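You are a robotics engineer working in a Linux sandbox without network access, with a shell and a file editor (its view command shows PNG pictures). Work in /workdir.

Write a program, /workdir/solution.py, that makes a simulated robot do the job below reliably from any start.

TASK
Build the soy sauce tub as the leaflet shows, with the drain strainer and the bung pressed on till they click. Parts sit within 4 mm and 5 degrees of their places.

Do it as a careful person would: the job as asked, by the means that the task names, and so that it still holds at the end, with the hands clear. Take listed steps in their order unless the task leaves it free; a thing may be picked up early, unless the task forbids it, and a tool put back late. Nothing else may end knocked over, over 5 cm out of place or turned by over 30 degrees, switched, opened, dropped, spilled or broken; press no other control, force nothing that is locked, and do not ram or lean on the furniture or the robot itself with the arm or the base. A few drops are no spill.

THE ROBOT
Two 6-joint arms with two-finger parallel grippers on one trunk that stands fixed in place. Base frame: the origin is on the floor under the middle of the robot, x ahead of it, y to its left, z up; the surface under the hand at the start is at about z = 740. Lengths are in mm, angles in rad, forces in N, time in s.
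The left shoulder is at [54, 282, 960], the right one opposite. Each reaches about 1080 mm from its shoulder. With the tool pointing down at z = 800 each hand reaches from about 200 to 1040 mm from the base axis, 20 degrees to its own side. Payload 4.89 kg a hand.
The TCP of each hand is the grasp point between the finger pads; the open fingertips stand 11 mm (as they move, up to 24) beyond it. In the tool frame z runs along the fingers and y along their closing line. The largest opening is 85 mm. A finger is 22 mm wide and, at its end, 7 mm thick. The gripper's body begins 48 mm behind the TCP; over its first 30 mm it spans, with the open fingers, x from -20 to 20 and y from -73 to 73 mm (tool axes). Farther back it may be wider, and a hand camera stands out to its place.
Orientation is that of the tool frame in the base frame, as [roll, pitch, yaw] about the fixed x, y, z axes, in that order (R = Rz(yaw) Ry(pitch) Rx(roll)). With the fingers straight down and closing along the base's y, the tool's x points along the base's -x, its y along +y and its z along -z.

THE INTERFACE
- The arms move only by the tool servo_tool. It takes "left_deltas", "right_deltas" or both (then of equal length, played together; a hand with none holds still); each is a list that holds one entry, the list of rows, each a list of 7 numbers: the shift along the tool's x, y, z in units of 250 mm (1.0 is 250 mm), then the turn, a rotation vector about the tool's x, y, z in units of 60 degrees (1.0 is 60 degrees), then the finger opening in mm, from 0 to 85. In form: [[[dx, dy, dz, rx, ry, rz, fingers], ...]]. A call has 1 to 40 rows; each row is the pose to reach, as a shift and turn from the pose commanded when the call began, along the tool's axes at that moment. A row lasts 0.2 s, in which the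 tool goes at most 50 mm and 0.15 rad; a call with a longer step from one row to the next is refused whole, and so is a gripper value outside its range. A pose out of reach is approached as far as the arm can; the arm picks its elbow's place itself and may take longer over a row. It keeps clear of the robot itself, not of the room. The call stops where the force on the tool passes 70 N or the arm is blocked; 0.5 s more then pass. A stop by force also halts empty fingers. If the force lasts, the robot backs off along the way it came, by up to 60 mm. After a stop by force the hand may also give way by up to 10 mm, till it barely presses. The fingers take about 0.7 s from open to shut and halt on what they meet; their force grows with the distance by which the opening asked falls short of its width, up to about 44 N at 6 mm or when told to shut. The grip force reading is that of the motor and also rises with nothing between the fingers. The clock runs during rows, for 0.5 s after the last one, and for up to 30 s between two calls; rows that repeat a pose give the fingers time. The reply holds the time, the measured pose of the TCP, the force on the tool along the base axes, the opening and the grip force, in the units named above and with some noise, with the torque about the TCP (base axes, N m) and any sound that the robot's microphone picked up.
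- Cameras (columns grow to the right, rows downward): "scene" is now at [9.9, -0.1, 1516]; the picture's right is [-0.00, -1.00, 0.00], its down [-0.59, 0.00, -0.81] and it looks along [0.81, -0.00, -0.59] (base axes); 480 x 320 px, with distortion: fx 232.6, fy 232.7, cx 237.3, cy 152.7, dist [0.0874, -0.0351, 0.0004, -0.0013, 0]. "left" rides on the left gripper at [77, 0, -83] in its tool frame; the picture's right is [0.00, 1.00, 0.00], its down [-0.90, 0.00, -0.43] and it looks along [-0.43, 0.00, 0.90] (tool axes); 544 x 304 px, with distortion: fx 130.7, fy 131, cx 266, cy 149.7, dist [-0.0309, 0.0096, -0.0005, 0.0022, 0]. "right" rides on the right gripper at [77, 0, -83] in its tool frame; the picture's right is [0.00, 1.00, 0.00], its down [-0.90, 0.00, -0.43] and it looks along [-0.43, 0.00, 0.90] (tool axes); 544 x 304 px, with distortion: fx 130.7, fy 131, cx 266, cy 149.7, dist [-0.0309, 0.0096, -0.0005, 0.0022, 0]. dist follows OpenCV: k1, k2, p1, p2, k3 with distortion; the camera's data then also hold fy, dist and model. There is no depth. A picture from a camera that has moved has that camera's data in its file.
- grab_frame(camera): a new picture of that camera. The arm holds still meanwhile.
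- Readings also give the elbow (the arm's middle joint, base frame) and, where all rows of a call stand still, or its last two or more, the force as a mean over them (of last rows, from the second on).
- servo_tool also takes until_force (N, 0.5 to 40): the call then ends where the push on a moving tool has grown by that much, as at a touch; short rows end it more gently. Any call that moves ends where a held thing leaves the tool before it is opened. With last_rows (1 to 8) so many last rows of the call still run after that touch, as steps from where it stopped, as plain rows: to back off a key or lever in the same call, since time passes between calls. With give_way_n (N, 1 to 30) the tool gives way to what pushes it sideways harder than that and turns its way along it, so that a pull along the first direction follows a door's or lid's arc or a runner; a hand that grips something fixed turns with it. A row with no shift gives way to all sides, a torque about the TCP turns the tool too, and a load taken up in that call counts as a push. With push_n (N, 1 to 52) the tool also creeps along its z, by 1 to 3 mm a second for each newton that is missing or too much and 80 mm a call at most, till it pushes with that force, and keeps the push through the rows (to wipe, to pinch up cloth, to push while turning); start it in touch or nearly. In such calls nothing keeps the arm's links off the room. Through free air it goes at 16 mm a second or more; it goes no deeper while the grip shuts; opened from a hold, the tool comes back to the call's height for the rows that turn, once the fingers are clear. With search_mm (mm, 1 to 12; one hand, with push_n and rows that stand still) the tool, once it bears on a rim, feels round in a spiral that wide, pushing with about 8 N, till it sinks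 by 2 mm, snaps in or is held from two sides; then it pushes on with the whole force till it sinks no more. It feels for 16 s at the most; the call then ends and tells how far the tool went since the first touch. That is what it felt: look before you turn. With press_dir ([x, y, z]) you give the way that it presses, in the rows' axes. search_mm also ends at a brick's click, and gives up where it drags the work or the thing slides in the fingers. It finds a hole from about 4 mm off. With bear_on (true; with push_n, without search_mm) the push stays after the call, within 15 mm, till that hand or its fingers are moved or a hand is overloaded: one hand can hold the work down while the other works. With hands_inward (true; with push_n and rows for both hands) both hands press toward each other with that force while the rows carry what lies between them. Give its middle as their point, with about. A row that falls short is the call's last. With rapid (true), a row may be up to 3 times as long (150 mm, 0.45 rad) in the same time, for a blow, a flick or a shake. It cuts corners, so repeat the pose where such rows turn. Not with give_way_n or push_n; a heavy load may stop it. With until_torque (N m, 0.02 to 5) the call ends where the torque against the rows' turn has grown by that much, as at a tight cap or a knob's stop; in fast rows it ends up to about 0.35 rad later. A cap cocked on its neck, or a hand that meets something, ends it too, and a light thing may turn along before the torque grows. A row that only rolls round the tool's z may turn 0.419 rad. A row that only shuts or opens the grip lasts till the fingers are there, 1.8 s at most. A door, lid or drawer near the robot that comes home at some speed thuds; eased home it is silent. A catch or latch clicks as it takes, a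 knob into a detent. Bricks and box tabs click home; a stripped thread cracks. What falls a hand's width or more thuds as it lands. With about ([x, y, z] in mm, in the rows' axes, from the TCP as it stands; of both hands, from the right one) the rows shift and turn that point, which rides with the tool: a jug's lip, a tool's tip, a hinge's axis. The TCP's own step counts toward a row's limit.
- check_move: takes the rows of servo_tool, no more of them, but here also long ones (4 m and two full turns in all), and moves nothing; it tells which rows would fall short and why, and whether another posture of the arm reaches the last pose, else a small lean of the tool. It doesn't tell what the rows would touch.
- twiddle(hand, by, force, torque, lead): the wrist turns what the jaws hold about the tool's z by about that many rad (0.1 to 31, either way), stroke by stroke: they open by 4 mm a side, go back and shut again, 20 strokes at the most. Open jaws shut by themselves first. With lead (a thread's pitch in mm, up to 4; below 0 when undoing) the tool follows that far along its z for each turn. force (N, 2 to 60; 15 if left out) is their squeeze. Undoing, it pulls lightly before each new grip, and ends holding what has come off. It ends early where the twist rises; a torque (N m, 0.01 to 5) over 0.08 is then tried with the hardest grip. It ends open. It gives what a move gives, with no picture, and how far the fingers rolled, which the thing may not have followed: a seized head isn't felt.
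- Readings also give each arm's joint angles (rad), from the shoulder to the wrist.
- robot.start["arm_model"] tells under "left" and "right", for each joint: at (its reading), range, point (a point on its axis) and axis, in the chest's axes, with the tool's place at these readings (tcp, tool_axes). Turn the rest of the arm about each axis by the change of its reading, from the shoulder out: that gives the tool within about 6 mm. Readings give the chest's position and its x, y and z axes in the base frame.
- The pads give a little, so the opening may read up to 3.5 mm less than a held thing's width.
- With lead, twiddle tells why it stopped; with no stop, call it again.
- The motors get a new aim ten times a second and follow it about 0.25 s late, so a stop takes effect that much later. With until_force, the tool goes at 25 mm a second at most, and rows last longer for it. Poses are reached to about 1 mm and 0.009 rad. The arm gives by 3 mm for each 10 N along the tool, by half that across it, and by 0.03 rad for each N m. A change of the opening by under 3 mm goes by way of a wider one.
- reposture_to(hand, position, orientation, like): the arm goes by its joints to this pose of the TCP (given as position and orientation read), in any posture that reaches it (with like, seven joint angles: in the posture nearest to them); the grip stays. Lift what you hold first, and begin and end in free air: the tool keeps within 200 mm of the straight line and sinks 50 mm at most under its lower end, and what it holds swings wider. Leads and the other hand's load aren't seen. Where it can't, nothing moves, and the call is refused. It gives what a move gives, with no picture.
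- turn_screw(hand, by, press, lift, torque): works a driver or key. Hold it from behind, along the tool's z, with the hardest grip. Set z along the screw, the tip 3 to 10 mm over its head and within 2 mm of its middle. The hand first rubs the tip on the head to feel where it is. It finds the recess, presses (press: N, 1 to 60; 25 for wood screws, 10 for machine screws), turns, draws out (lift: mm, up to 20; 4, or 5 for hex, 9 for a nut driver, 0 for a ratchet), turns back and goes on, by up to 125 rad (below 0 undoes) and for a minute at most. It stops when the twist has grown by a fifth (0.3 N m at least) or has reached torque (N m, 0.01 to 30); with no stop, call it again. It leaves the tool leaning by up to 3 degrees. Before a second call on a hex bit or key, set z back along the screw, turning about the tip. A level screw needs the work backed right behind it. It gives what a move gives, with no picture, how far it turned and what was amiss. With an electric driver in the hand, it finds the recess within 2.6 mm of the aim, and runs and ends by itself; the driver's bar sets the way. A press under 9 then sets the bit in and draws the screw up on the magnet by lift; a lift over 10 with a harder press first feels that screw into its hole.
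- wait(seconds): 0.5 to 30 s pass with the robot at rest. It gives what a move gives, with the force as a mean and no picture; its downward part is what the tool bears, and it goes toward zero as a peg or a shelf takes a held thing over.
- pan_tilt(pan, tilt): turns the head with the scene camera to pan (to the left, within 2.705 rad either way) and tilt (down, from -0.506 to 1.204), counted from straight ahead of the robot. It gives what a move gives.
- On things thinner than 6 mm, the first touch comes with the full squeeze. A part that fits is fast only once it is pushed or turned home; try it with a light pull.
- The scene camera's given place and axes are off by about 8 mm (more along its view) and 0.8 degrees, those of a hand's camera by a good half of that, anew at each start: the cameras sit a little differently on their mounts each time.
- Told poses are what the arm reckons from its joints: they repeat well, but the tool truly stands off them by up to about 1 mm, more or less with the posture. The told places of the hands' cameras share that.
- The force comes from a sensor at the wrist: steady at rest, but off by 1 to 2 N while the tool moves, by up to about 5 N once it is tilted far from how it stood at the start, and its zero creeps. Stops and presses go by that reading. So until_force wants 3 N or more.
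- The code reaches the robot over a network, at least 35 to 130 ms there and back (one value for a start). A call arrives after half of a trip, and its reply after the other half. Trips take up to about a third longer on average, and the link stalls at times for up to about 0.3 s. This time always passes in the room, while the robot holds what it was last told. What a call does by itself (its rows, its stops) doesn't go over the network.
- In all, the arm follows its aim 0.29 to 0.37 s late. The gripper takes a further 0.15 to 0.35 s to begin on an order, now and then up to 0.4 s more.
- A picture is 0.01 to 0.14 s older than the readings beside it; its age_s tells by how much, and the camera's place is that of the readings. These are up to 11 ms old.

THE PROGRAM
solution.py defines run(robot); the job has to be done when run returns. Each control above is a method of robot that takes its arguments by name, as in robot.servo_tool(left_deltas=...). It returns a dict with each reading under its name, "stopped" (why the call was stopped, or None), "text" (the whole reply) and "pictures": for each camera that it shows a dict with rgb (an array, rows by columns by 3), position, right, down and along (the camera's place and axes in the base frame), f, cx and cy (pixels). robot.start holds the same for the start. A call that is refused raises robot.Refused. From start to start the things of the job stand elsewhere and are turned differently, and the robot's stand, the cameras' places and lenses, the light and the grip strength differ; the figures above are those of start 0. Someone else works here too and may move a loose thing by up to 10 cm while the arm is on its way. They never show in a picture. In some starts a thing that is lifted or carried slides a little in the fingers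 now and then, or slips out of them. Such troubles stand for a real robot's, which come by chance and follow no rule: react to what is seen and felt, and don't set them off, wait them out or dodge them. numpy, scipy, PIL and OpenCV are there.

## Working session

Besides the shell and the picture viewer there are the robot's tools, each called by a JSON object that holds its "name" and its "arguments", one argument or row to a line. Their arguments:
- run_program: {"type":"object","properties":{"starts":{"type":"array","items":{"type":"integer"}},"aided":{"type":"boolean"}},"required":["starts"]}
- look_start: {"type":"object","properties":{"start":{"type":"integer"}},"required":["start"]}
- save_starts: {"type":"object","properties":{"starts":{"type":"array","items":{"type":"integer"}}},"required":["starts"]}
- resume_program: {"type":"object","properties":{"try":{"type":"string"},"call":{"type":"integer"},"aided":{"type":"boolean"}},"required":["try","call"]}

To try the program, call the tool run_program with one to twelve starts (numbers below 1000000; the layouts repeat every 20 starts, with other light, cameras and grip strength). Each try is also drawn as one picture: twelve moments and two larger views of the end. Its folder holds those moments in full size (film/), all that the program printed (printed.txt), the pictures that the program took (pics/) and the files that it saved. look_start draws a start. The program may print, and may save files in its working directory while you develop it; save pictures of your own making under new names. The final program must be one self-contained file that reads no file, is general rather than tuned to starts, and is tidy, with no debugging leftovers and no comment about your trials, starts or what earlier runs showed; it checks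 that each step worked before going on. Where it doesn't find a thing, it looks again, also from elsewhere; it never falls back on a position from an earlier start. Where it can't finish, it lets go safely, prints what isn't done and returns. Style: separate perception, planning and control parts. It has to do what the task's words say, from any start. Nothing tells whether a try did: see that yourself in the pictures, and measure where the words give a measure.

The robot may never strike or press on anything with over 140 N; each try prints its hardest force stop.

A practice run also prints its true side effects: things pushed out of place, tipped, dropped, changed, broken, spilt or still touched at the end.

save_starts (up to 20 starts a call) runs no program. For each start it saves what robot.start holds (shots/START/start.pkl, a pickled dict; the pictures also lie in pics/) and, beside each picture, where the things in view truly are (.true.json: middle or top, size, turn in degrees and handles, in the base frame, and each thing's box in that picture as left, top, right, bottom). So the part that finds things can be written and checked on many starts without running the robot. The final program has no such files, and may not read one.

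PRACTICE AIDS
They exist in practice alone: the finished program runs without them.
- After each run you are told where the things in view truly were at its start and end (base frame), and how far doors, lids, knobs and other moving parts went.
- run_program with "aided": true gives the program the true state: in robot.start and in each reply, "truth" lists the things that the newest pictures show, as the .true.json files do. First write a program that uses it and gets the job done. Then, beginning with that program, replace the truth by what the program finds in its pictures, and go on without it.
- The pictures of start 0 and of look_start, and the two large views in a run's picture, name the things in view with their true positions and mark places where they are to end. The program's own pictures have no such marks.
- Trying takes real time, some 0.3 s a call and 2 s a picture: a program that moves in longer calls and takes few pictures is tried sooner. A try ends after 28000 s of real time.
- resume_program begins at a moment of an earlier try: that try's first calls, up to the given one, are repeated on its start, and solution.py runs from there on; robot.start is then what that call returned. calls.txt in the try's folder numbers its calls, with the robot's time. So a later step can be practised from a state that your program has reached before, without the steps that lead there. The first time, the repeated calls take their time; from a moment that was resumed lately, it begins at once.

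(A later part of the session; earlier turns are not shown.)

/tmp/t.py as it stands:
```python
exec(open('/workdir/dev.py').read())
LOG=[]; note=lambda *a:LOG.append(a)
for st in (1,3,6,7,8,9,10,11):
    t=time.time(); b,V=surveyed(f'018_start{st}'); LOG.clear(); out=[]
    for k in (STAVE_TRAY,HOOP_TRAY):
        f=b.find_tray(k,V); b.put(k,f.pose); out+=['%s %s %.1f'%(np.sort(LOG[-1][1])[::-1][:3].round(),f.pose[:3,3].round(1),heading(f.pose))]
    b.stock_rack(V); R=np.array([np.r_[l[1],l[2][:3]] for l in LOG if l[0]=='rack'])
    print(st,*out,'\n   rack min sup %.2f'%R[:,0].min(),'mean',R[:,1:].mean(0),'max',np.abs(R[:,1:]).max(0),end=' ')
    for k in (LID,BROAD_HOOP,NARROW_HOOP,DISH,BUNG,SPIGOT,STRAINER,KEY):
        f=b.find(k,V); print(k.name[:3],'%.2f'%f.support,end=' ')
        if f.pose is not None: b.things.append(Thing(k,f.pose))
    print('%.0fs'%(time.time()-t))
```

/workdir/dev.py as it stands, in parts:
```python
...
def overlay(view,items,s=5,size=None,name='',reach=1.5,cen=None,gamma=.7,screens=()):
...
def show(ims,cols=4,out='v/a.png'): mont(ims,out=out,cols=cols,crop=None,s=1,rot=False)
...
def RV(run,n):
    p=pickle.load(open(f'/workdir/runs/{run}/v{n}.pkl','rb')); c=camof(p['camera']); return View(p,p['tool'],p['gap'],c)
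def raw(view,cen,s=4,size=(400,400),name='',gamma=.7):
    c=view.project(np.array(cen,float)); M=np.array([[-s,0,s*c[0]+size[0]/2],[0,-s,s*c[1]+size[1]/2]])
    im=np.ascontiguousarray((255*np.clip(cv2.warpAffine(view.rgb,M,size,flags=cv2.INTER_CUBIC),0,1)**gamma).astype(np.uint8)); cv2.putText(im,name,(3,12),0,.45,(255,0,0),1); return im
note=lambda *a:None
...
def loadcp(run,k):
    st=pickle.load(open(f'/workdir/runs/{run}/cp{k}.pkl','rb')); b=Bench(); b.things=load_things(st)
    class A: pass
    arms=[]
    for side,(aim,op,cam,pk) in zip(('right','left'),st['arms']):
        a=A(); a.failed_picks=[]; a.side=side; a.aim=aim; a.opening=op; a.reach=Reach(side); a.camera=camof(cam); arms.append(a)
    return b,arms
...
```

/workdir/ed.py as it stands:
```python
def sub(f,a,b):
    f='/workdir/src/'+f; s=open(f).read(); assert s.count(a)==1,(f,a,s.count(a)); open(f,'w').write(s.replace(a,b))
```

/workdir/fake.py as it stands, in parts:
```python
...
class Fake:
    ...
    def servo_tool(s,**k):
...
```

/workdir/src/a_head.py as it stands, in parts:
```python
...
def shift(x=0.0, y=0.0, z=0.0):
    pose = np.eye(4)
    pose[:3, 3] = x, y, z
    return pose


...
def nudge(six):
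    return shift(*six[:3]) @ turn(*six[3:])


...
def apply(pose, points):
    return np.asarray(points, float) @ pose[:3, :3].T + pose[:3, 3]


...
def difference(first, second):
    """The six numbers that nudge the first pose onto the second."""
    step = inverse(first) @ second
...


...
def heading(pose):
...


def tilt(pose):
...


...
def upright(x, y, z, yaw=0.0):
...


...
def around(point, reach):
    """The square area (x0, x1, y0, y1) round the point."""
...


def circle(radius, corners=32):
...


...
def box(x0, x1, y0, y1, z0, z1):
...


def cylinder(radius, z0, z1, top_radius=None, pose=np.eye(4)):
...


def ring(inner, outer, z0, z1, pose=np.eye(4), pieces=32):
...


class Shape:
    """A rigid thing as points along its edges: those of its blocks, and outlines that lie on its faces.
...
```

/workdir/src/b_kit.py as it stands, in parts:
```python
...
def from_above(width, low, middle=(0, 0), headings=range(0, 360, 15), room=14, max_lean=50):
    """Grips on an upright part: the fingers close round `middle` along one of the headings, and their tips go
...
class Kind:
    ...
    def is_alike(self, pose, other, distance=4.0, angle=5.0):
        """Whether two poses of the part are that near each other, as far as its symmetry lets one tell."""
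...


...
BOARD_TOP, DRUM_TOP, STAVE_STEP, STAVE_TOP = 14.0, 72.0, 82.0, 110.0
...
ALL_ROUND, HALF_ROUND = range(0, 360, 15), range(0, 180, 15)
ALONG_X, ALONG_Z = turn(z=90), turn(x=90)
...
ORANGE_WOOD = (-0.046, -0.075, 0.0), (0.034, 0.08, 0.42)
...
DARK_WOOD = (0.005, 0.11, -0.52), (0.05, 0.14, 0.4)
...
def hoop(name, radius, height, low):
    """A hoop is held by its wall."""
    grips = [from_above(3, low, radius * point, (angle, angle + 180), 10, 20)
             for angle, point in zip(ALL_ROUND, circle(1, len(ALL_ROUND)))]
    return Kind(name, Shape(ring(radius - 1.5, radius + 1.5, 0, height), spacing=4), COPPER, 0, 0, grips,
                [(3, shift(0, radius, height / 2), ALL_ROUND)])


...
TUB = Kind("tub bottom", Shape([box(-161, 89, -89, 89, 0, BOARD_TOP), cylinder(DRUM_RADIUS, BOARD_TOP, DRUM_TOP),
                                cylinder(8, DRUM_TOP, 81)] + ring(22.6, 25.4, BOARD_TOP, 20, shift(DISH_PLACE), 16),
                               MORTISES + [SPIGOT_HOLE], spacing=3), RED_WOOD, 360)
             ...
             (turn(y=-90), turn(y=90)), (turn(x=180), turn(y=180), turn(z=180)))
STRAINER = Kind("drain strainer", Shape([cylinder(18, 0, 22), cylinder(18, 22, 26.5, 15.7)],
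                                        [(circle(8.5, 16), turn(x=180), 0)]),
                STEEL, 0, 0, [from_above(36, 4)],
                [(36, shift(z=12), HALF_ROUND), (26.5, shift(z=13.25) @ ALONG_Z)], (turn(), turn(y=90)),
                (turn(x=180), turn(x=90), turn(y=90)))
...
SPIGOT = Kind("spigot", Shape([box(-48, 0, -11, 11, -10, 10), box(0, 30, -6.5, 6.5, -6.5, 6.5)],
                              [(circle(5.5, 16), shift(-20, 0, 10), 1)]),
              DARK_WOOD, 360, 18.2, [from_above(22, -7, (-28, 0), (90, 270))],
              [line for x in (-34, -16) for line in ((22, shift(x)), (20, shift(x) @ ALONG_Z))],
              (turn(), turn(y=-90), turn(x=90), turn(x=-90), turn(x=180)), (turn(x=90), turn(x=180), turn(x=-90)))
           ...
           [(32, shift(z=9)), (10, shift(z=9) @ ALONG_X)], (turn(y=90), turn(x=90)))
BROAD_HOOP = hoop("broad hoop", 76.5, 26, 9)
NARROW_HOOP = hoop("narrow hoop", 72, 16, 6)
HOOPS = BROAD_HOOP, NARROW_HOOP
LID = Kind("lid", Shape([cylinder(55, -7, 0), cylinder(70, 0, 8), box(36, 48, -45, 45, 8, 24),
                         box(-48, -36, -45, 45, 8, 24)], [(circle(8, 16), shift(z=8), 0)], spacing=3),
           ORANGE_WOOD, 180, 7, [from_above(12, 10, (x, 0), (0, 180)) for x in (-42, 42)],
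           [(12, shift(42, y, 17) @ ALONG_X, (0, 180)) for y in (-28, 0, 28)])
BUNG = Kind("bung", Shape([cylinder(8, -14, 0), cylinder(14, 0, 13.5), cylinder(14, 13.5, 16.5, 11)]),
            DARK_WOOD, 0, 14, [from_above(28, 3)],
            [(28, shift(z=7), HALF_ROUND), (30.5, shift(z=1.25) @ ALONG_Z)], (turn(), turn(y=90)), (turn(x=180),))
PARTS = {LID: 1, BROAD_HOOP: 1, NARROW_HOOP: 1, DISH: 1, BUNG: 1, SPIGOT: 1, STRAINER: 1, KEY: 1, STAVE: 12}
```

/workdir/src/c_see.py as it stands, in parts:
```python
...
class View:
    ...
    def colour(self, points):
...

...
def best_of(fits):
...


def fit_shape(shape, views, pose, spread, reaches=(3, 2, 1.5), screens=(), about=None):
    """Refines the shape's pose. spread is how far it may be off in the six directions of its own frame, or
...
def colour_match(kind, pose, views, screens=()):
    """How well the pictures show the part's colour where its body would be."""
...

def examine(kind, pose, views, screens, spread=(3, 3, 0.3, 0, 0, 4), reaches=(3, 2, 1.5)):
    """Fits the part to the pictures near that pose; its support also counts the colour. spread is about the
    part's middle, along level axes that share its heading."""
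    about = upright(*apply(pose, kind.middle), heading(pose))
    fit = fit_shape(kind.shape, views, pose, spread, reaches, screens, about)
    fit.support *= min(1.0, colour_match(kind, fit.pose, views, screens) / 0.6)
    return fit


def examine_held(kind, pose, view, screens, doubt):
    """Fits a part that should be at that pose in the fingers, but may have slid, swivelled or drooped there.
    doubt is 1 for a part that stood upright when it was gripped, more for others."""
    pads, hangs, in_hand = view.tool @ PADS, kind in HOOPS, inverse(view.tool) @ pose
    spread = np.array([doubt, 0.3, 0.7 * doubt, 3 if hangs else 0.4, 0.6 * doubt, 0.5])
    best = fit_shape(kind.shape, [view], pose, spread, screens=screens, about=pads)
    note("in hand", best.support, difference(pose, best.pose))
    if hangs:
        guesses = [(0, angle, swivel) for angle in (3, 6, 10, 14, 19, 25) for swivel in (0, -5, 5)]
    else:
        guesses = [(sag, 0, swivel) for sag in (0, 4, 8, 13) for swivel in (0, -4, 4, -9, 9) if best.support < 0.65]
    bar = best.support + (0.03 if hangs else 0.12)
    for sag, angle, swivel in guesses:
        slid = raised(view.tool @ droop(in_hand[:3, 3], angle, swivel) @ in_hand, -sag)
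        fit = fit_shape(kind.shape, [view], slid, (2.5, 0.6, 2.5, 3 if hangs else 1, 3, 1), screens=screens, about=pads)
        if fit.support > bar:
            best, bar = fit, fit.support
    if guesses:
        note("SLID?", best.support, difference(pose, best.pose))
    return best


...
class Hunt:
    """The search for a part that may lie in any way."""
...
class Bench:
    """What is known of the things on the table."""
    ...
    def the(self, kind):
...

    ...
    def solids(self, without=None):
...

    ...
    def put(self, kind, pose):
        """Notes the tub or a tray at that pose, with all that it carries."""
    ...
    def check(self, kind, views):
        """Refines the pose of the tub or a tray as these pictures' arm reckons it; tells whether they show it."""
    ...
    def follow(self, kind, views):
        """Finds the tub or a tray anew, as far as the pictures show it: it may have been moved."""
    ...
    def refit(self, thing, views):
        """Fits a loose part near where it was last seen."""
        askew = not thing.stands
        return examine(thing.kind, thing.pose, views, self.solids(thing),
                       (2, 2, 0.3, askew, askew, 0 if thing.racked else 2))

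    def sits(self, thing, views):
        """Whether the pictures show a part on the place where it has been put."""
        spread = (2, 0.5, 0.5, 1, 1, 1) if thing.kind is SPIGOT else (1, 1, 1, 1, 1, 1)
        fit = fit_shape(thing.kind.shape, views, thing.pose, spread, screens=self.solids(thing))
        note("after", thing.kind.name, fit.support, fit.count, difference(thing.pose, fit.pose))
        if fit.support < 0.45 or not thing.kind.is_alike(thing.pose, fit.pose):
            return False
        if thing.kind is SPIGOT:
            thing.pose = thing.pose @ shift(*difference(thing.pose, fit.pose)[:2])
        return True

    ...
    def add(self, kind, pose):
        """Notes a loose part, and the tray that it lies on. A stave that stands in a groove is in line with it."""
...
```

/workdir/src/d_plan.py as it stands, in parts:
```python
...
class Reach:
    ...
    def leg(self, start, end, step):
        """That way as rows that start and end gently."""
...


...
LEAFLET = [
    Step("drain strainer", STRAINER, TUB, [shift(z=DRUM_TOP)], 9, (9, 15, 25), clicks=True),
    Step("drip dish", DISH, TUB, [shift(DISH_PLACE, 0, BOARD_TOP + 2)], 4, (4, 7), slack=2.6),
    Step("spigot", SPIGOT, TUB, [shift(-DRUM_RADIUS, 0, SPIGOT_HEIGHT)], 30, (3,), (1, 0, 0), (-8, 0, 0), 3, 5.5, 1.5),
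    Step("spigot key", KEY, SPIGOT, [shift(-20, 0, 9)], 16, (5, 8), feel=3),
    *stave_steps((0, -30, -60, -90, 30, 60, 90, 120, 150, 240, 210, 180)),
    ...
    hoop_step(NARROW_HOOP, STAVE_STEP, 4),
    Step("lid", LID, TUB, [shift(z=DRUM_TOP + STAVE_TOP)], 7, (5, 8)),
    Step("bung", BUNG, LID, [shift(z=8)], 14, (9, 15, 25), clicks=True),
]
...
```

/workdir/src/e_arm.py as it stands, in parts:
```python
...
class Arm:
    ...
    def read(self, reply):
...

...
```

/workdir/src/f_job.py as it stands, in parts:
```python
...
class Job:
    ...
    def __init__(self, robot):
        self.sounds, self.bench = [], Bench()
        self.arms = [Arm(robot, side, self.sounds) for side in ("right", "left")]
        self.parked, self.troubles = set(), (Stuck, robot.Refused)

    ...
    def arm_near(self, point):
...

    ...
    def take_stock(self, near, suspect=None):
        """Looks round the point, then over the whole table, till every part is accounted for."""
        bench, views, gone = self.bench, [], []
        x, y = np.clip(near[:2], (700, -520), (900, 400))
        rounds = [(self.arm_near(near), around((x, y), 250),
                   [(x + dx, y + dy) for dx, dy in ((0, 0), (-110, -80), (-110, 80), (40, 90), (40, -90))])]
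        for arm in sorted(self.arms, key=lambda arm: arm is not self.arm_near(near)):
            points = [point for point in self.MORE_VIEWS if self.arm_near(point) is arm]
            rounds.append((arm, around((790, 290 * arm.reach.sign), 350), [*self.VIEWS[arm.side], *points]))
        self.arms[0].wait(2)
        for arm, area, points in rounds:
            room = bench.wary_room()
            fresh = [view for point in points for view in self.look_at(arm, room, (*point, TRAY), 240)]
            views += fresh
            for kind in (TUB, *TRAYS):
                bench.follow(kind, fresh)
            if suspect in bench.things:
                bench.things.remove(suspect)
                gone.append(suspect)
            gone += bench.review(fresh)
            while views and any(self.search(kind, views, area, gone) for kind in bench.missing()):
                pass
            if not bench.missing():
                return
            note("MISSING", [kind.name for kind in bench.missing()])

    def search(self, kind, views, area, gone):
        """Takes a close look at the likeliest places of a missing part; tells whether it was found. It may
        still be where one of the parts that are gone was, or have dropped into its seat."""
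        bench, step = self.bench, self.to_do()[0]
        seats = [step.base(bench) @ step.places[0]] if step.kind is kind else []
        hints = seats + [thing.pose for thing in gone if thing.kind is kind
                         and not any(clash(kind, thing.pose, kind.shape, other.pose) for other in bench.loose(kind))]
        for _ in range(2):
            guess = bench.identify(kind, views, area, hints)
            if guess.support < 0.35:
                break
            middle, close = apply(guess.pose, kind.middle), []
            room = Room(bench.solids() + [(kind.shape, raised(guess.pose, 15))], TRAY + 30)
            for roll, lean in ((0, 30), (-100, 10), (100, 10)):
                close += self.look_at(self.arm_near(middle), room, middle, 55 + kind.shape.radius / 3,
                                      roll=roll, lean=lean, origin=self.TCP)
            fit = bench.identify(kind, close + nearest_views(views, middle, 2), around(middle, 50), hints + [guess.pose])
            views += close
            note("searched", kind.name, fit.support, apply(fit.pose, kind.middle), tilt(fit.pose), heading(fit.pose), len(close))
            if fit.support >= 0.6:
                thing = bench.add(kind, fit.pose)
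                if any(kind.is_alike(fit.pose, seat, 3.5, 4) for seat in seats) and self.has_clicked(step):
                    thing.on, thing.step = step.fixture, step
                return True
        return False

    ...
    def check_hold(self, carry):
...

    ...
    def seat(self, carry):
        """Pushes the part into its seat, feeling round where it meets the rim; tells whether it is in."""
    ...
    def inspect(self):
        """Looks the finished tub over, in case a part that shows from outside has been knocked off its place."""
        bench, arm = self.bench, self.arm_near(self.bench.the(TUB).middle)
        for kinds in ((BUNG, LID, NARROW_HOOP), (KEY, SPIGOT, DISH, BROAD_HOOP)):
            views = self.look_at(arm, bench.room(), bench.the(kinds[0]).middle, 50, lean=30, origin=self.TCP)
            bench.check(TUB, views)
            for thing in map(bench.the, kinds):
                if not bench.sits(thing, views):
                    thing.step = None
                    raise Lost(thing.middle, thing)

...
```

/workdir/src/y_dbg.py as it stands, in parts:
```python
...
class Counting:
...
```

```bash
cd /workdir && python3 - <<'E'
from ed import sub
sub('b_kit.py','''Shape([cylinder(18, 0, 22), cylinder(18, 22, 26.5, 15.7)],''','''Shape([cylinder(18, 0, 22), cylinder(18, 22, 27.5, 14.5)],''')
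sub('b_kit.py','''(26.5, shift(z=13.25) @ ALONG_Z)''','''(27.5, shift(z=13.75) @ ALONG_Z)''')
sub('b_kit.py','''ring(radius - 1.5, radius + 1.5, 0, height)''','''ring(radius - 1, radius + 1, 0, height)''')
sub('b_kit.py','"broad hoop", 76.5,','"broad hoop", 77,')
sub('b_kit.py','"narrow hoop", 72,','"narrow hoop", 72.5,')
sub('b_kit.py','''Shape([cylinder(55, -7, 0), cylinder(70, 0, 8), box(36, 48, -45, 45, 8, 24),
                         box(-48, -36, -45, 45, 8, 24)], [(circle(8, 16), shift(z=8), 0)], spacing=3),
           ORANGE_WOOD, 180, 7, [from_above(12, 10, (x, 0), (0, 180)) for x in (-42, 42)],
           [(12, shift(42, y, 17)''','''Shape([cylinder(55, -6, 0), cylinder(70, 0, 8), box(36, 48, -45, 45, 8, 26),
                         box(-48, -36, -45, 45, 8, 26)], [(circle(9, 16), shift(z=8), 0)], spacing=3),
           ORANGE_WOOD, 180, 6, [from_above(12, 11, (x, 0), (0, 180)) for x in (-42, 42)],
           [(12, shift(42, y, 18)''')
sub('b_kit.py','''Shape([cylinder(8, -14, 0), cylinder(14, 0, 13.5), cylinder(14, 13.5, 16.5, 11)]),
            DARK_WOOD, 0, 14, [from_above(28, 3)],
            [(28, shift(z=7), HALF_ROUND), (30.5, shift(z=1.25) @ ALONG_Z)]''','''Shape([cylinder(8, -12, 0), cylinder(14, 0, 15.5), cylinder(14, 15.5, 18.5, 8)]),
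            DARK_WOOD, 0, 12, [from_above(28, 4)],
            [(28, shift(z=8), HALF_ROUND), (30.5, shift(z=3.25) @ ALONG_Z)]''')
sub('d_plan.py','''[shift(z=DRUM_TOP + STAVE_TOP)], 7,''','''[shift(z=DRUM_TOP + STAVE_TOP)], 6,''')
sub('d_plan.py','''[shift(z=8)], 14,''','''[shift(z=8)], 12,''')
sub('c_see.py','''def examine(kind, pose, views, screens, spread=(3, 3, 0.3, 0, 0, 4), reaches=(3, 2, 1.5)):
    """Fits the part to the pictures near that pose; its support also counts the colour. spread is about the
    part's middle, along level axes that share its heading."""
    about = upright(*apply(pose, kind.middle), heading(pose))
    fit = fit_shape(kind.shape, views, pose, spread, reaches, screens, about)
    fit.support *= min(1.0, colour_match(kind, fit.pose, views, screens) / 0.6)''','''def examine(kind, pose, views, screens, spread=(3, 3, 0.3, 0, 0, 4), trust=0.0):
    """Fits the part to the pictures near that pose; spread is about its middle, along level axes that share its
    heading. Of the support, no more than the share `trust` counts where the colour is wrong."""
    about = upright(*apply(pose, kind.middle), heading(pose))
    fit = fit_shape(kind.shape, views, pose, spread, screens=screens, about=about)
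    fit.support *= min(1.0, trust + colour_match(kind, fit.pose, views, screens) / 0.6)''')
sub('c_see.py','''0 if thing.racked else 2))''','''0 if thing.racked else 2), 0.45)''')
E
cat > /tmp/c.py <<'E'
exec(open('/workdir/dev.py').read())
run='020_start18'; L=open(f'runs/{run}/log.txt').read().split('\n'); i=[k for k,l in enumerate(L) if l.startswith('== bung')][0]
print(L[i-1:i+8])
b,arms=loadcp(run,int(L[i-1].split()[1])); t=b.the(BUNG); vh=RV(run,int(L[i+1].split()[1])); v=RV(run,int(L[i+1].split()[1])+1)
tub=b.the(TUB).pose; lid=b.the(LID).pose
pose=lid@shift(z=8+14+9)
best=best_of([fit_shape(BUNG.shape,[v],pose@nudge(np.r_[0,0,z,0,0,0]),(2,2,2,6,6,0),(3,2,1.5,1.5)) for z in (-3,0,3)])
print(best.support,difference(pose,best.pose),'cam dir',(v.pose[:3,3]-pose[:3,3]).round(), 'closing',v.tool[:3,1])
ims=[raw(v,pose[:3,3],8,gamma=.8),overlay(v,[(BUNG.shape,best.pose)],8,cen=pose[:3,3]),overlay(v,[(BUNG.shape,upright(*best.pose[:3,3]))],8,cen=pose[:3,3]),raw(vh,t.middle,8,gamma=.8)]
show(ims)
f=Hunt(BUNG,[RV(run,n) for n in (78,79,80)]+[vh],Bench()).best(around((735,191),30)) if 0 else fit_shape(BUNG.shape,[RV(run,n) for n in (78,79,80)]+[vh],t.pose,(3,3,3,8,8,0),(3,2,1.5,1.5)); print(f.support,tilt(f.pose),apply(f.pose,BUNG.middle))
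# lid yaw in the last inspection
v=RV(run,87); b,_=loadcp(run,max(int(f.split('cp')[-1][:-4]) for f in glob.glob(f'runs/{run}/cp*.pkl'))); b.check(TUB,[v]); t=b.the(LID)
for sp,r in (((1,1,1,1,1,1),(3,2,1.5)),((2,2,1,1,1,4),(3,2,1.5)),((2,2,1,1,1,4),(5,3,2,1.5))):
    f=fit_shape(LID.shape,[v],t.pose,sp,r,b.solids(t)); print(f.support,difference(t.pose,f.pose))
E
python3 /tmp/c.py
```

```text
['checkpoint 20 call 312', '== bung left [733.7 191.2] 50.00 28 641.20', '  view 84 647.50', 'before pick 0.81 88 [-0.3 -0.1  0.1 -0.3  0.9 -0.1]', 'gripped 27.60 [-0.4 -0.2 -0.5] [-0.6 -0.3  1.3]', 'lifted True 18.60 [-0.3 -0.4  0.2]', '  view 85 660.00', 'in hand 0.75 [ 0.1  1.   0.1  3.6 -0.2  0. ]', 'tub 0.89 [-1.7  1.1 -0.1 -0.  -0.   0.1]']
0.8354430379746836 [ 2.92 -0.38 -2.14 -0.71 -0.96  0.  ] cam dir [-133.   12.   18.] closing [ 0.09  1.   -0.  ]
0.8530120481927711 84.63518437488166 [735.36 191.93 763.24]
0.6084142394822006 [-0.06 -0.9   1.5  -1.13 -0.83  1.93]
0.6524590163934426 [-0.14 -0.92  1.59 -0.95 -0.58  4.24]
0.6655737704918033 [ 0.28 -0.93  1.45 -0.9  -0.57  4.92]
```

View /workdir/v/a.png

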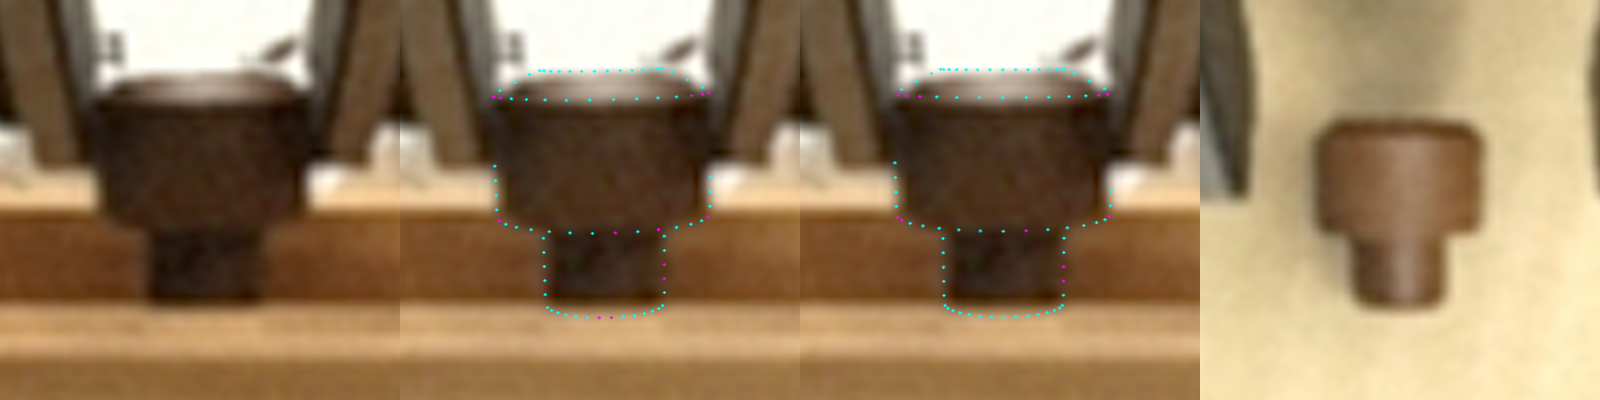

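```bash
cd /workdir && python3 - <<'E'
from ed import sub
sub('c_see.py','''        """Whether the pictures show a part on the place where it has been put."""
        spread = (2, 0.5, 0.5, 1, 1, 1) if thing.kind is SPIGOT else (1, 1, 1, 1, 1, 1)
        fit = fit_shape(thing.kind.shape, views, thing.pose, spread, screens=self.solids(thing))''','''        """Whether the pictures show a part on the place where it has been put. For one that another part goes
        into, notes where in its play it sits."""
        play = {SPIGOT: (2, 0.5, 0.5, 1, 1, 1), LID: (2, 2, 1, 1, 1, 4), BUNG: (2, 2, 1, 1, 1, 0)}
        fit = fit_shape(thing.kind.shape, views, thing.pose, play.get(thing.kind, np.ones(6)), (3, 3, 2, 1.5),
                        self.solids(thing))''')
sub('c_see.py','''not thing.kind.is_alike(thing.pose, fit.pose):
            return False
        if thing.kind is SPIGOT:''','''not thing.kind.is_alike(thing.pose, fit.pose, 4, 4):
            return False
        if thing.kind in (SPIGOT, LID):''')
sub('f_job.py','''                if not bench.sits(thing, views):
                    thing.step = None
''','''                if thing.kind not in self.doubted and not bench.sits(thing, views):
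                    thing.step = None
                    self.doubted.add(thing.kind)
''')
sub('f_job.py','''self.parked, self.troubles = set(), (Stuck, robot.Refused)''','''self.parked, self.doubted, self.troubles = set(), set(), (Stuck, robot.Refused)''')
sub('f_job.py','''kind.is_alike(fit.pose, seat, 3.5, 4)''','''kind.is_alike(fit.pose, seat, 3.5, 3.5)''')
sub('f_job.py','''        for arm, area, points in rounds:
''','''        for (arm, area, points), bar in zip(rounds, (0.6, 0.55, 0.5)):
''')
sub('f_job.py','''self.search(kind, views, area, gone)''','''self.search(kind, views, area, gone, bar)''')
sub('f_job.py','''    def search(self, kind, views, area, gone):
        """Takes a close look at the likeliest places of a missing part; tells whether it was found. It may
        still be where one of the parts that are gone was, or have dropped into its seat."""''','''    def search(self, kind, views, area, gone, bar):
        """Takes a close look at the likeliest places of a missing part; tells whether it was found with a support
        above the bar. It may still be where one of those that are gone was, or have dropped into its seat."""''')
sub('f_job.py','''            if fit.support >= 0.6:''','''            if fit.support > bar:''')
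sub('f_job.py','''        for arm in sorted(self.arms, key=lambda arm: arm is not self.arm_near(near)):''','''        for arm in sorted(self.arms, key=lambda arm: arm is self.arm_near(near)):''')
E
cat > x/inject.py <<'E'


ARMED = []


def sabotage(job, arm, way, step):
    if step != 32 or not ARMED:
        return
    carry, poses = ARMED.pop(), [arm.aim]
    for goal in way:
        poses += list(arm.reach.leg(poses[-1], goal, step))
    poses = poses[1:] + poses[-1:] * 3
    k = RNG.integers(0, len(poses) - 2)
    note("INJECT row", k, "of", len(poses))
    if k > 6:
        arm.follow(poses[:k - 5]); poses, k = poses[k - 5:], 5
    rows = arm.rows(poses[:k + 5])
    for row in rows[max(k - 1, 0):]:
        row[6] = float(carry.grip.width + 12)
    arm.read(arm.robot.servo_tool(**{arm.side + "_deltas": [rows]}))
    arm.aim, arm.opening = arm.pose, carry.grip.width + 12
    arm.gap = 0
    job.check_hold(carry)


def run(robot):
    global RNG
    RNG = np.random.default_rng(int(robot.start["left_position"][0] * 10 + robot.start["right_position"][0] * 1000))
    job = Job(Counting(robot))
    others = [0, 1, 2, 3, 16, 17, 18, 19]
    chosen = [LEAFLET[k] for k in [*RNG.choice(range(4, 16), STAVE_DROPS, replace=False), *RNG.choice(others, OTHER_DROPS, replace=False)]]
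    if robot.start["time_s"] > 1 and not os.path.exists("/workdir/inject_on_resume"):
        chosen = []
    plain = job.carry_out

    def carry_out(carry):
        ARMED[:] = [carry] * (carry.step in chosen)
        if ARMED:
            chosen.remove(carry.step)
        plain(carry)

    job.carry_out = carry_out
    job.run()


STAVE_DROPS, OTHER_DROPS = 2, 3
E
cat > ev.sh <<'E'
#!/bin/bash
# ev.sh run : the events of a run's log
for d in /workdir/runs/$1*; do echo "-- $(basename $d): $(cat $d/printed.txt | head -c 150)"
awk '/^checkpoint/{cp=$2" "$4} /^== /{last=$0; n=n>0?n-1:0; if(n>0||/a groove|the table/)print "["cp"]",$0; next} /DROPPED|FAILED|PUT BACK|NO WAY|NO PLAN|MISSING|searched|^gone|^STOP.*(force|block)|before pick 0\.[0-3]/{if(last&&n==0)print "["cp"]",last; last=""; n=2; print "   ",$0}' $d/log.txt | sed -E 's/ +/ /g; s/\[ /[/g; s/ \]/]/g; s/ ?(heard: [a-z, ]*)?\|? ?stopped in.*//' | cut -c1-${W:-110}; done
E
chmod +x ev.sh; python3 /tmp/t.py 2>&1 | grep rack | cut -c60-; ./build.sh x/inject.py
```

```text
  1.65] lid 0.73 bro 0.71 nar 0.71 dri 0.72 bun 0.63 spi 0.82 dra 0.69 spi 0.76 17s
  1.26] lid 0.78 bro 0.75 nar 0.72 dri 0.82 bun 0.66 spi 0.83 dra 0.61 spi 0.78 17s
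6 1.32] lid 0.00 bro 0.69 nar 0.67 dri 0.74 bun 0.61 spi 0.81 dra 0.78 spi 0.65 16s
2 1.45] lid 0.71 bro 0.65 nar 0.66 dri 0.81 bun 0.67 spi 0.82 dra 0.65 spi 0.81 17s
  1.63] lid 0.68 bro 0.74 nar 0.74 dri 0.84 bun 0.63 spi 0.84 dra 0.60 spi 0.85 16s
6 1.29] lid 0.63 bro 0.67 nar 0.64 dri 0.70 bun 0.54 spi 0.81 dra 0.59 spi 0.67 18s
1 1.65] lid 0.78 bro 0.67 nar 0.74 dri 0.79 bun 0.69 spi 0.90 dra 0.72 spi 0.85 18s
8 1.77] lid 0.71 bro 0.71 nar 0.68 dri 0.75 bun 0.54 spi 0.79 dra 0.68 spi 0.72 18s
2092 solution.py
```

{"name": "run_program", "arguments": {
  "starts": [19,21,22,23,26,27],
  "aided": true
}}

```text
start 19: the program ran to its end; ended at 885 s after 460 calls; force stops 0; side effects: none; picture: runs/021_start19/film.png
truly, at the start (base frame, mm): tub bottom middle [821.0, -58.0, 780.0], turned -91.0 degrees; stave middle [820.0, 355.0, 812.0], turned -90.0 degrees; stave middle [820.0, 307.0, 812.0], turned -90.0 degrees; stave middle [820.0, 259.0, 812.0], turned -90.0 degrees; stave middle [820.0, 211.0, 812.0], turned -90.0 degrees; stave middle [820.0, 163.0, 812.0], turned -90.0 degrees; stave middle [820.0, 115.0, 812.0], turned -90.0 degrees; stave middle [915.0, 355.0, 812.0], turned -90.0 degrees; stave middle [915.0, 307.0, 812.0], turned -90.0 degrees; stave middle [915.0, 259.0, 812.0], turned -90.0 degrees; stave middle [915.0, 211.0, 812.0], turned -90.0 degrees; stave middle [915.0, 163.0, 812.0], turned -90.0 degrees; stave middle [915.0, 115.0, 812.0], turned -90.0 degrees; broad hoop middle [871.0, -263.0, 763.0], turned -90.0 degrees; narrow hoop middle [701.0, -263.0, 758.0], turned -90.0 degrees; drip dish middle [738.0, 135.0, 757.0], turned -90.0 degrees
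truly, at the end (base frame, mm): tub bottom middle [822.0, -58.0, 780.0], turned -91.0 degrees; stave middle [824.0, -114.0, 860.0], turned 149.0 degrees; stave middle [800.0, -90.0, 860.0], turned 119.0 degrees; stave middle [802.0, -25.0, 860.0], turned 59.0 degrees; stave middle [792.0, -57.0, 860.0], turned 89.0 degrees; stave middle [827.0, -1.0, 860.0], turned 29.0 degrees; stave middle [860.0, 7.0, 860.0], turned -1.0 degrees; broad hoop middle [857.0, -57.0, 825.0], turned -72.0 degrees; narrow hoop middle [858.0, -59.0, 902.0], turned -76.0 degrees; drip dish middle [735.0, -55.0, 763.0], turned -89.0 degrees; wooden tap middle [765.0, -56.0, 783.0], turned -91.0 degrees; tap key middle [754.0, -56.0, 793.0], turned -90.0 degrees; tub lid middle [859.0, -59.0, 932.0], turned -92.0 degrees; bung middle [859.0, -59.0, 933.0], turned -104.0 degrees; hoop board middle [788.0, -325.0, 754.0], turned -90.0 degrees
The tub is built.

start 21: the program ran to its end; ended at 1130 s after 526 calls; force stops 0; side effects: none; picture: runs/021_start21/film.png
truly, at the start (base frame, mm): tub bottom middle [809.0, -21.0, 780.0], turned -92.0 degrees; stave middle [820.0, 355.0, 812.0], turned -90.0 degrees; stave middle [820.0, 307.0, 812.0], turned -90.0 degrees; stave middle [820.0, 259.0, 812.0], turned -90.0 degrees; stave middle [820.0, 211.0, 812.0], turned -90.0 degrees; stave middle [820.0, 163.0, 812.0], turned -90.0 degrees; stave middle [820.0, 115.0, 812.0], turned -90.0 degrees; stave middle [915.0, 355.0, 812.0], turned -90.0 degrees; stave middle [915.0, 307.0, 812.0], turned -90.0 degrees; stave middle [915.0, 259.0, 812.0], turned -90.0 degrees; stave middle [915.0, 211.0, 812.0], turned -90.0 degrees; stave middle [915.0, 163.0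, 812.0], turned -90.0 degrees; stave middle [915.0, 115.0, 812.0], turned -90.0 degrees; broad hoop middle [871.0, -263.0, 763.0], turned -90.0 degrees; narrow hoop middle [701.0, -263.0, 758.0], turned -90.0 degrees; drip dish middle [738.0, 135.0, 757.0], turned -90.0 degrees
truly, at the end (base frame, mm): tub bottom middle [811.0, -20.0, 780.0], turned -92.0 degrees; stave middle [916.0, -25.0, 860.0], turned -92.0 degrees; stave middle [811.0, -78.0, 860.0], turned 148.0 degrees; stave middle [844.0, -87.0, 860.0], turned 178.0 degrees; stave middle [816.0, 36.0, 860.0], turned 28.0 degrees; stave middle [878.0, -80.0, 860.0], turned -152.0 degrees; stave middle [903.0, -57.0, 860.0], turned -122.0 degrees; stave middle [789.0, -52.0, 860.0], turned 117.0 degrees; stave middle [791.0, 13.0, 860.0], turned 58.0 degrees; stave middle [849.0, 44.0, 860.0], turned -2.0 degrees; stave middle [910.0, 27.0, 830.0], turned 134.0 degrees; stave middle [879.0, -27.0, 831.0], turned 136.0 degrees; stave middle [882.0, 34.0, 860.0], turned -32.0 degrees; broad hoop middle [871.0, -263.0, 763.0], turned -90.0 degrees; narrow hoop middle [701.0, -263.0, 758.0], turned -90.0 degrees; drip dish middle [723.0, -18.0, 763.0], turned -117.0 degrees
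Stopped: the stave is nowhere to be seen. Not done: stave 12, broad hoop, narrow hoop, lid, bung.

start 22: the program ran to its end; ended at 1134 s after 538 calls; force stops 0; side effects: tub bung on the floor; picture: runs/021_start22/film.png
truly, at the start (base frame, mm): tub bottom middle [824.0, -30.0, 780.0], turned -95.0 degrees; stave middle [820.0, 355.0, 812.0], turned -90.0 degrees; stave middle [820.0, 307.0, 812.0], turned -90.0 degrees; stave middle [820.0, 259.0, 812.0], turned -90.0 degrees; stave middle [820.0, 211.0, 812.0], turned -90.0 degrees; stave middle [820.0, 163.0, 812.0], turned -90.0 degrees; stave middle [820.0, 115.0, 812.0], turned -90.0 degrees; stave middle [915.0, 355.0, 812.0], turned -90.0 degrees; stave middle [915.0, 307.0, 812.0], turned -90.0 degrees; stave middle [915.0, 259.0, 812.0], turned -90.0 degrees; stave middle [915.0, 211.0, 812.0], turned -90.0 degrees; stave middle [915.0, 163.0, 812.0], turned -90.0 degrees; stave middle [915.0, 115.0, 812.0], turned -90.0 degrees; broad hoop middle [871.0, -263.0, 763.0], turned -90.0 degrees; narrow hoop middle [701.0, -263.0, 758.0], turned -90.0 degrees; drip dish middle [738.0, 135.0, 757.0], turned -90.0 degrees
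truly, at the end (base frame, mm): tub bottom middle [824.0, -33.0, 780.0], turned -94.0 degrees; stave middle [855.0, -101.0, 860.0], turned 176.0 degrees; stave middle [823.0, -90.0, 860.0], turned 146.0 degrees; stave middle [801.0, -64.0, 860.0], turned 116.0 degrees; stave middle [888.0, -95.0, 860.0], turned -154.0 degrees; stave middle [913.0, -72.0, 860.0], turned -124.0 degrees; stave middle [926.0, -41.0, 860.0], turned -95.0 degrees; stave middle [794.0, -31.0, 860.0], turned 86.0 degrees; stave middle [807.0, 0.0, 860.0], turned 56.0 degrees; stave middle [865.0, 30.0, 860.0], turned -4.0 degrees; stave middle [897.0, 18.0, 860.0], turned -34.0 degrees; stave middle [919.0, -7.0, 860.0], turned -65.0 degrees; stave middle [832.0, 23.0, 860.0], turned 27.0 degrees; broad hoop middle [861.0, -35.0, 825.0], turned -69.0 degrees; narrow hoop middle [860.0, -37.0, 902.0], turned -81.0 degrees; drip dish middle [735.0, -27.0, 763.0], turned -89.0 degrees
Stopped: no hand can bring the lid to its place. Not done: lid, bung.

start 23: the program ran to its end; ended at 259 s after 131 calls; force stops 0; side effects: none; picture: runs/021_start23/film.png
truly, at the start (base frame, mm): tub bottom middle [805.0, -55.0, 780.0], turned -99.0 degrees; stave middle [820.0, 355.0, 812.0], turned -90.0 degrees; stave middle [820.0, 307.0, 812.0], turned -90.0 degrees; stave middle [820.0, 259.0, 812.0], turned -90.0 degrees; stave middle [820.0, 211.0, 812.0], turned -90.0 degrees; stave middle [820.0, 163.0, 812.0], turned -90.0 degrees; stave middle [820.0, 115.0, 812.0], turned -90.0 degrees; stave middle [915.0, 355.0, 812.0], turned -90.0 degrees; stave middle [915.0, 307.0, 812.0], turned -90.0 degrees; stave middle [915.0, 259.0, 812.0], turned -90.0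 degrees; stave middle [915.0, 211.0, 812.0], turned -90.0 degrees; stave middle [915.0, 163.0, 812.0], turned -90.0 degrees; stave middle [915.0, 115.0, 812.0], turned -90.0 degrees; broad hoop middle [871.0, -263.0, 763.0], turned -90.0 degrees; narrow hoop middle [701.0, -263.0, 758.0], turned -90.0 degrees; drip dish middle [738.0, 135.0, 757.0], turned -90.0 degrees
truly, at the end (base frame, mm): tub bottom middle [805.0, -56.0, 780.0], turned -99.0 degrees; stave middle [820.0, 355.0, 812.0], turned -90.0 degrees; stave middle [820.0, 307.0, 812.0], turned -90.0 degrees; stave middle [820.0, 259.0, 812.0], turned -90.0 degrees; stave middle [820.0, 211.0, 812.0], turned -90.0 degrees; stave middle [820.0, 163.0, 812.0], turned -90.0 degrees; stave middle [820.0, 115.0, 812.0], turned -90.0 degrees; stave middle [915.0, 355.0, 812.0], turned -90.0 degrees; stave middle [915.0, 307.0, 812.0], turned -90.0 degrees; stave middle [915.0, 259.0, 812.0], turned -90.0 degrees; stave middle [915.0, 211.0, 812.0], turned -90.0 degrees; stave middle [915.0, 163.0, 812.0], turned -90.0 degrees; stave middle [915.0, 115.0, 812.0], turned -90.0 degrees; broad hoop middle [871.0, -263.0, 763.0], turned -90.0 degrees; narrow hoop middle [701.0, -263.0, 758.0], turned -90.0 degrees; drip dish middle [720.0, -42.0, 763.0], turned -97.0 degrees
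Stopped: no hand can bring the spigot to its place. Not done: spigot, spigot key, stave 1, stave 2, stave 3, stave 4, stave 5, stave 6, stave 7, stave 8, stave 9, stave 10, stave 11, stave 12, broad hoop, narrow hoop, lid, bung.

start 26: the program ran to its end; ended at 2068 s after 984 calls; force stops 0; side effects: tub bung on the floor; picture: runs/021_start26/film.png
truly, at the start (base frame, mm): tub bottom middle [827.0, -51.0, 780.0], turned -82.0 degrees; stave middle [820.0, 355.0, 812.0], turned -90.0 degrees; stave middle [820.0, 307.0, 812.0], turned -90.0 degrees; stave middle [820.0, 259.0, 812.0], turned -90.0 degrees; stave middle [820.0, 211.0, 812.0], turned -90.0 degrees; stave middle [820.0, 163.0, 812.0], turned -90.0 degrees; stave middle [820.0, 115.0, 812.0], turned -90.0 degrees; stave middle [915.0, 355.0, 812.0], turned -90.0 degrees; stave middle [915.0, 307.0, 812.0], turned -90.0 degrees; stave middle [915.0, 259.0, 812.0], turned -90.0 degrees; stave middle [915.0, 211.0, 812.0], turned -90.0 degrees; stave middle [915.0, 163.0, 812.0], turned -90.0 degrees; stave middle [915.0, 115.0, 812.0], turned -90.0 degrees; broad hoop middle [872.0, -262.0, 763.0], turned -91.0 degrees; narrow hoop middle [702.0, -260.0, 758.0], turned -91.0 degrees; drip dish middle [738.0, 135.0, 757.0], turned -90.0 degrees
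truly, at the end (base frame, mm): tub bottom middle [827.0, -51.0, 780.0], turned -82.0 degrees; stave middle [838.0, -106.0, 860.0], turned 158.0 degrees; stave middle [802.0, -21.0, 860.0], turned 68.0 degrees; stave middle [798.0, -54.0, 860.0], turned 98.0 degrees; stave middle [823.0, 6.0, 860.0], turned 37.0 degrees; stave middle [811.0, -86.0, 860.0], turned 127.0 degrees; broad hoop middle [862.0, -45.0, 825.0], turned -52.0 degrees; narrow hoop middle [862.0, -45.0, 902.0], turned -82.0 degrees; drip dish middle [739.0, -63.0, 763.0], turned -109.0 degrees; wooden tap middle [771.0, -57.0, 783.0], turned -84.0 degrees; tap key middle [759.0, -58.0, 793.0], turned -86.0 degrees; tub lid middle [863.0, -46.0, 932.0], turned -83.0 degrees; hoop board middle [788.0, -323.0, 754.0], turned -91.0 degrees
Stopped: no hand can bring the bung to its place. Not done: bung.

start 27: the program ran to its end; ended at 290 s after 144 calls; force stops 0; side effects: none; picture: runs/021_start27/film.png
truly, at the start (base frame, mm): tub bottom middle [838.0, -63.0, 780.0], turned -96.0 degrees; stave middle [820.0, 355.0, 812.0], turned -90.0 degrees; stave middle [820.0, 307.0, 812.0], turned -90.0 degrees; stave middle [820.0, 259.0, 812.0], turned -90.0 degrees; stave middle [820.0, 211.0, 812.0], turned -90.0 degrees; stave middle [820.0, 163.0, 812.0], turned -90.0 degrees; stave middle [820.0, 115.0, 812.0], turned -90.0 degrees; stave middle [915.0, 355.0, 812.0], turned -90.0 degrees; stave middle [915.0, 307.0, 812.0], turned -90.0 degrees; stave middle [915.0, 259.0, 812.0], turned -90.0 degrees; stave middle [915.0, 211.0, 812.0], turned -90.0 degrees; stave middle [915.0, 163.0, 812.0], turned -90.0 degrees; stave middle [915.0, 115.0, 812.0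], turned -90.0 degrees; broad hoop middle [871.0, -263.0, 763.0], turned -90.0 degrees; narrow hoop middle [701.0, -263.0, 758.0], turned -90.0 degrees; drip dish middle [738.0, 135.0, 757.0], turned -90.0 degrees
truly, at the end (base frame, mm): tub bottom middle [839.0, -63.0, 780.0], turned -96.0 degrees; stave middle [820.0, 355.0, 812.0], turned -90.0 degrees; stave middle [820.0, 307.0, 812.0], turned -90.0 degrees; stave middle [820.0, 259.0, 812.0], turned -90.0 degrees; stave middle [820.0, 211.0, 812.0], turned -90.0 degrees; stave middle [820.0, 163.0, 812.0], turned -90.0 degrees; stave middle [820.0, 115.0, 812.0], turned -90.0 degrees; stave middle [915.0, 355.0, 812.0], turned -90.0 degrees; stave middle [915.0, 307.0, 812.0], turned -90.0 degrees; stave middle [915.0, 259.0, 812.0], turned -90.0 degrees; stave middle [915.0, 211.0, 812.0], turned -90.0 degrees; stave middle [915.0, 163.0, 812.0], turned -90.0 degrees; stave middle [915.0, 115.0, 812.0], turned -90.0 degrees; broad hoop middle [871.0, -263.0, 763.0], turned -90.0 degrees; narrow hoop middle [701.0, -263.0, 758.0], turned -90.0 degrees; drip dish middle [751.0, -53.0, 763.0], turned -97.0 degrees
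Stopped: no hand can bring the spigot key to its place. Not done: spigot key, stave 1, stave 2, stave 3, stave 4, stave 5, stave 6, stave 7, stave 8, stave 9, stave 10, stave 11, stave 12, broad hoop, narrow hoop, lid, bung.
```

```bash
cd /workdir; ./ev.sh 021_start19;  ./ev.sh 021_start21; ./ev.sh 021_start22; ./ev.sh 021_start23; ./ev.sh 021_start27
```

```text
-- 021_start19: The tub is built.
[0 32] == drain strainer right [902.8 -414.2] 5.00 36 25.60
 DROPPED [857.4 -58.1 828.3] 
 searched drain strainer 0.71 [863.2 -105.5 825.6] 0.00 -119.33 3
[1 58] == drain strainer right [863.2 -105.5] 5.00 36 115.50
[13 214] == stave 9 left [914.4 308.7] 0.00 11 396.30
 DROPPED [902.5 261.1 933.7] heard: thud
 searched stave 0.82 [872.7 307.4 807.4] 47.07 0.04 3
[14 238] == the table left [906.3 307.3] 50.00 36.80 438.10
[15 250] == a groove left [838. 455.] 60.00 36.80 464.30
[19 305] == stave 12 left [816.8 115.] 15.00 11 582.00
 DROPPED [755.9 -44.8 933.3] heard: thud
 searched stave 0.86 [622.6 57. 747.7] 90.98 25.02 3
[20 332] == a groove right [656.5 23.] 70.00 34.60 621.70
[22 359] == broad hoop right [870.6 -264.5] 0.00 3 671.20
 before pick 0.29 273 [0.2 0.1 0. 0. 0. -1.4]
 searched broad hoop 0.67 [873.6 -293.6 763.] 0.00 175.52 3
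[23 380] == broad hoop right [873.6 -293.6] 0.00 3 735.70
[25 404] == lid left [700.8 295.3] 25.00 12 701.60
 DROPPED [732. 225.2 922.7] heard: thud
 searched lid 0.79 [673.4 296. 766.4] 0.00 -178.29 3
[26 429] == lid left [673.4 296.] 30.00 12 826.50
-- 021_start21: Stopped: the stave is nowhere to be seen. Not done: stave 12, broad hoop, narrow hoop, lid, bung.
[1 45] == drip dish left [736.9 135.8] 0.00 48 70.80
 DROPPED [719.4 -19.9 769.3] 
 searched drip dish 0.88 [733.9 110. 757.2] 0.00 41.14 3
[2 72] == drip dish left [733.9 110.] 0.00 48 147.40
[3 84] == spigot right [786.2 -382.] 0.00 22 133.70
 DROPPED [720.1 -19.4 822.3] 
 searched spigot 0.86 [734.6 -133.5 758.] 168.00 76.16 3
[4 110] == the table right [736.7 -125.] 160.00 22 218.50
[5 122] == the table right [789.5 -555.] 35.00 22 241.40
[7 152] == spigot key right [684.5 -412.3] 0.00 32 322.70
 DROPPED [742.5 -18.7 819.1] 
 searched spigot key 0.65 [742.6 -19.2 792.8] 0.00 -2.47 3
[8 177] == stave 1 left [817.5 355.4] 50.00 11 172.90
[11 216] == stave 4 left [817.5 307.4] 25.00 11 400.80
 DROPPED [814.9 41.7 885.9] heard: thud
 searched stave 0.80 [778.6 121.1 758.6] 88.41 -74.41 3
[12 242] == the table left [781.3 169.1] 100.00 34.60 497.60
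[13 254] == a groove left [656.1 488.9] 70.00 34.60 521.20
[15 280] == stave 5 left [910.1 162.2] 30.00 11 568.10
 DROPPED [897.9 25.8 835.5] 
 searched stave 0.83 [880.2 -25.9 827.7] 90.85 -31.09 3
[16 306] == stave 5 left [912.1 210.3] 25.00 11 606.50
 searched stave 0.78 [896.6 19.3 875.1] 15.43 28.31 3
[17 346] == stave 5 left [889.4 29.9] 45.00 11 711.40
[24 451] == stave 11 left [912.8 354.3] 5.00 11 921.20
 NO PLAN stave 12
 searched stave 0.38 [880.6 -26.9 827.8] 90.85 -33.03 3
 searched stave 0.37 [780.9 -19.9 859.9] 0.00 177.75 3
 MISSING ['stave']
 MISSING ['stave']
 searched stave 0.36 [879.8 -27.3 828.5] 90.85 -32.92 3
 searched stave 0.49 [942.2 45.2 798.1] 15.11 -44.85 3
 MISSING ['stave']
 NO PLAN stave 12
-- 021_start22: Stopped: no hand can bring the lid to its place. Not done: lid, bung.
[1 45] == drip dish left [737.3 135.3] 0.00 48 74.70
 DROPPED [734.7 -22.1 770.2] 
 searched drip dish 0.69 [734.3 -15.2 768.1] 12.57 158.40 3
[2 71] == drip dish right [734.4 -13.7] 5.00 48 149.60
 PUT BACK
[3 128] == drip dish right [734.3 -13.3] 0.00 48 260.40
[14 278] == stave 9 left [912.5 308.4] 30.00 11 571.00
 DROPPED [902.7 303.6 890.2] 
 searched stave 0.72 [914.8 307.2 812.9] 0.00 0.06 3
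[15 302] == stave 9 left [912.3 307.2] 30.00 11 617.40
[17 326] == stave 11 left [817.2 258.] 25.00 11 669.10
 DROPPED [804.9 215.7 871.8] 
 searched stave 0.77 [757.4 238.8 768.1] 91.39 -42.47 3
[18 350] == a groove left [787.9 275.9] 60.00 11 716.00
[21 389] == broad hoop right [869.6 -263.6] 0.00 3 686.20
 DROPPED [871.3 -264. 770.4] 
 searched broad hoop 0.61 [870.2 -265.4 764.] 0.00 123.51 3
[22 413] == broad hoop right [870.2 -265.4] 0.00 3 844.30
[24 437] == lid left [699.4 296.] 25.00 12 802.00
 DROPPED [861.2 -35.5 937.6] 
 searched lid 0.73 [672.8 131.6 766.1] 177.63 -121.26 3
 NO PLAN lid
 gone bung [662.1 164.1 766.8] 0.21 285 [-0.9 -0.1 0.3 -0. 0. 0.]
 searched lid 0.69 [672.6 131.4 766.2] 177.65 -116.18 3
 searched bung 0.40 [830.8 -29.1 831.9] 92.98 176.23 3
 MISSING ['bung']
 MISSING ['bung']
 searched bung 0.39 [887.5 -59.6 824.3] 61.35 -137.76 3
 searched bung 0.43 [829.8 -18.8 826.7] 77.40 -98.11 3
 MISSING ['bung']
 NO PLAN lid
-- 021_start23: Stopped: no hand can bring the spigot to its place. Not done: spigot, spigot key, stave 1, stave 2, stave 3, stave 4, stave 5, stave 6, stave 7, stave
[0 32] == drain strainer right [904.2 -414.3] 0.00 36 26.20
 DROPPED [885.8 -311. 801.1] 
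 searched drain strainer 0.63 [904.3 -414.5 763.9] 0.00 28.18 3
[1 57] == drain strainer right [904.3 -414.5] 0.00 36 114.00
[3 86] == spigot right [788.4 -380.7] 0.00 22 138.80
 DROPPED [723.6 -55.4 857.8] 
 searched spigot 0.76 [742.6 -168.6 758.1] 19.72 -45.72 3
 NO PLAN spigot
 searched spigot 0.73 [742.7 -168.3 758.3] 19.72 -45.60 3
 NO PLAN spigot
-- 021_start27: Stopped: no hand can bring the spigot key to its place. Not done: spigot key, stave 1, stave 2, stave 3, stave 4, stave 5, stave 6, stave 7, stave 8, 
[2 59] == spigot right [787.3 -380.] 0.00 22 98.90
 DROPPED [777.9 -224.1 829.3] 
 searched spigot 0.85 [784.6 -369.6 764.9] 10.91 80.79 3
[3 84] == spigot right [786.1 -360.9] 0.00 22 166.90
[4 100] == spigot key right [688.4 -409.1] 0.00 32 203.60
 DROPPED [771. -54.8 833.3] 
 searched spigot key 0.78 [725.2 -157.5 745.8] 94.93 -156.89 3
 NO PLAN spigot key
 searched spigot key 0.80 [725.3 -157.3 745.7] 94.93 -156.97 3
 NO PLAN spigot key
```

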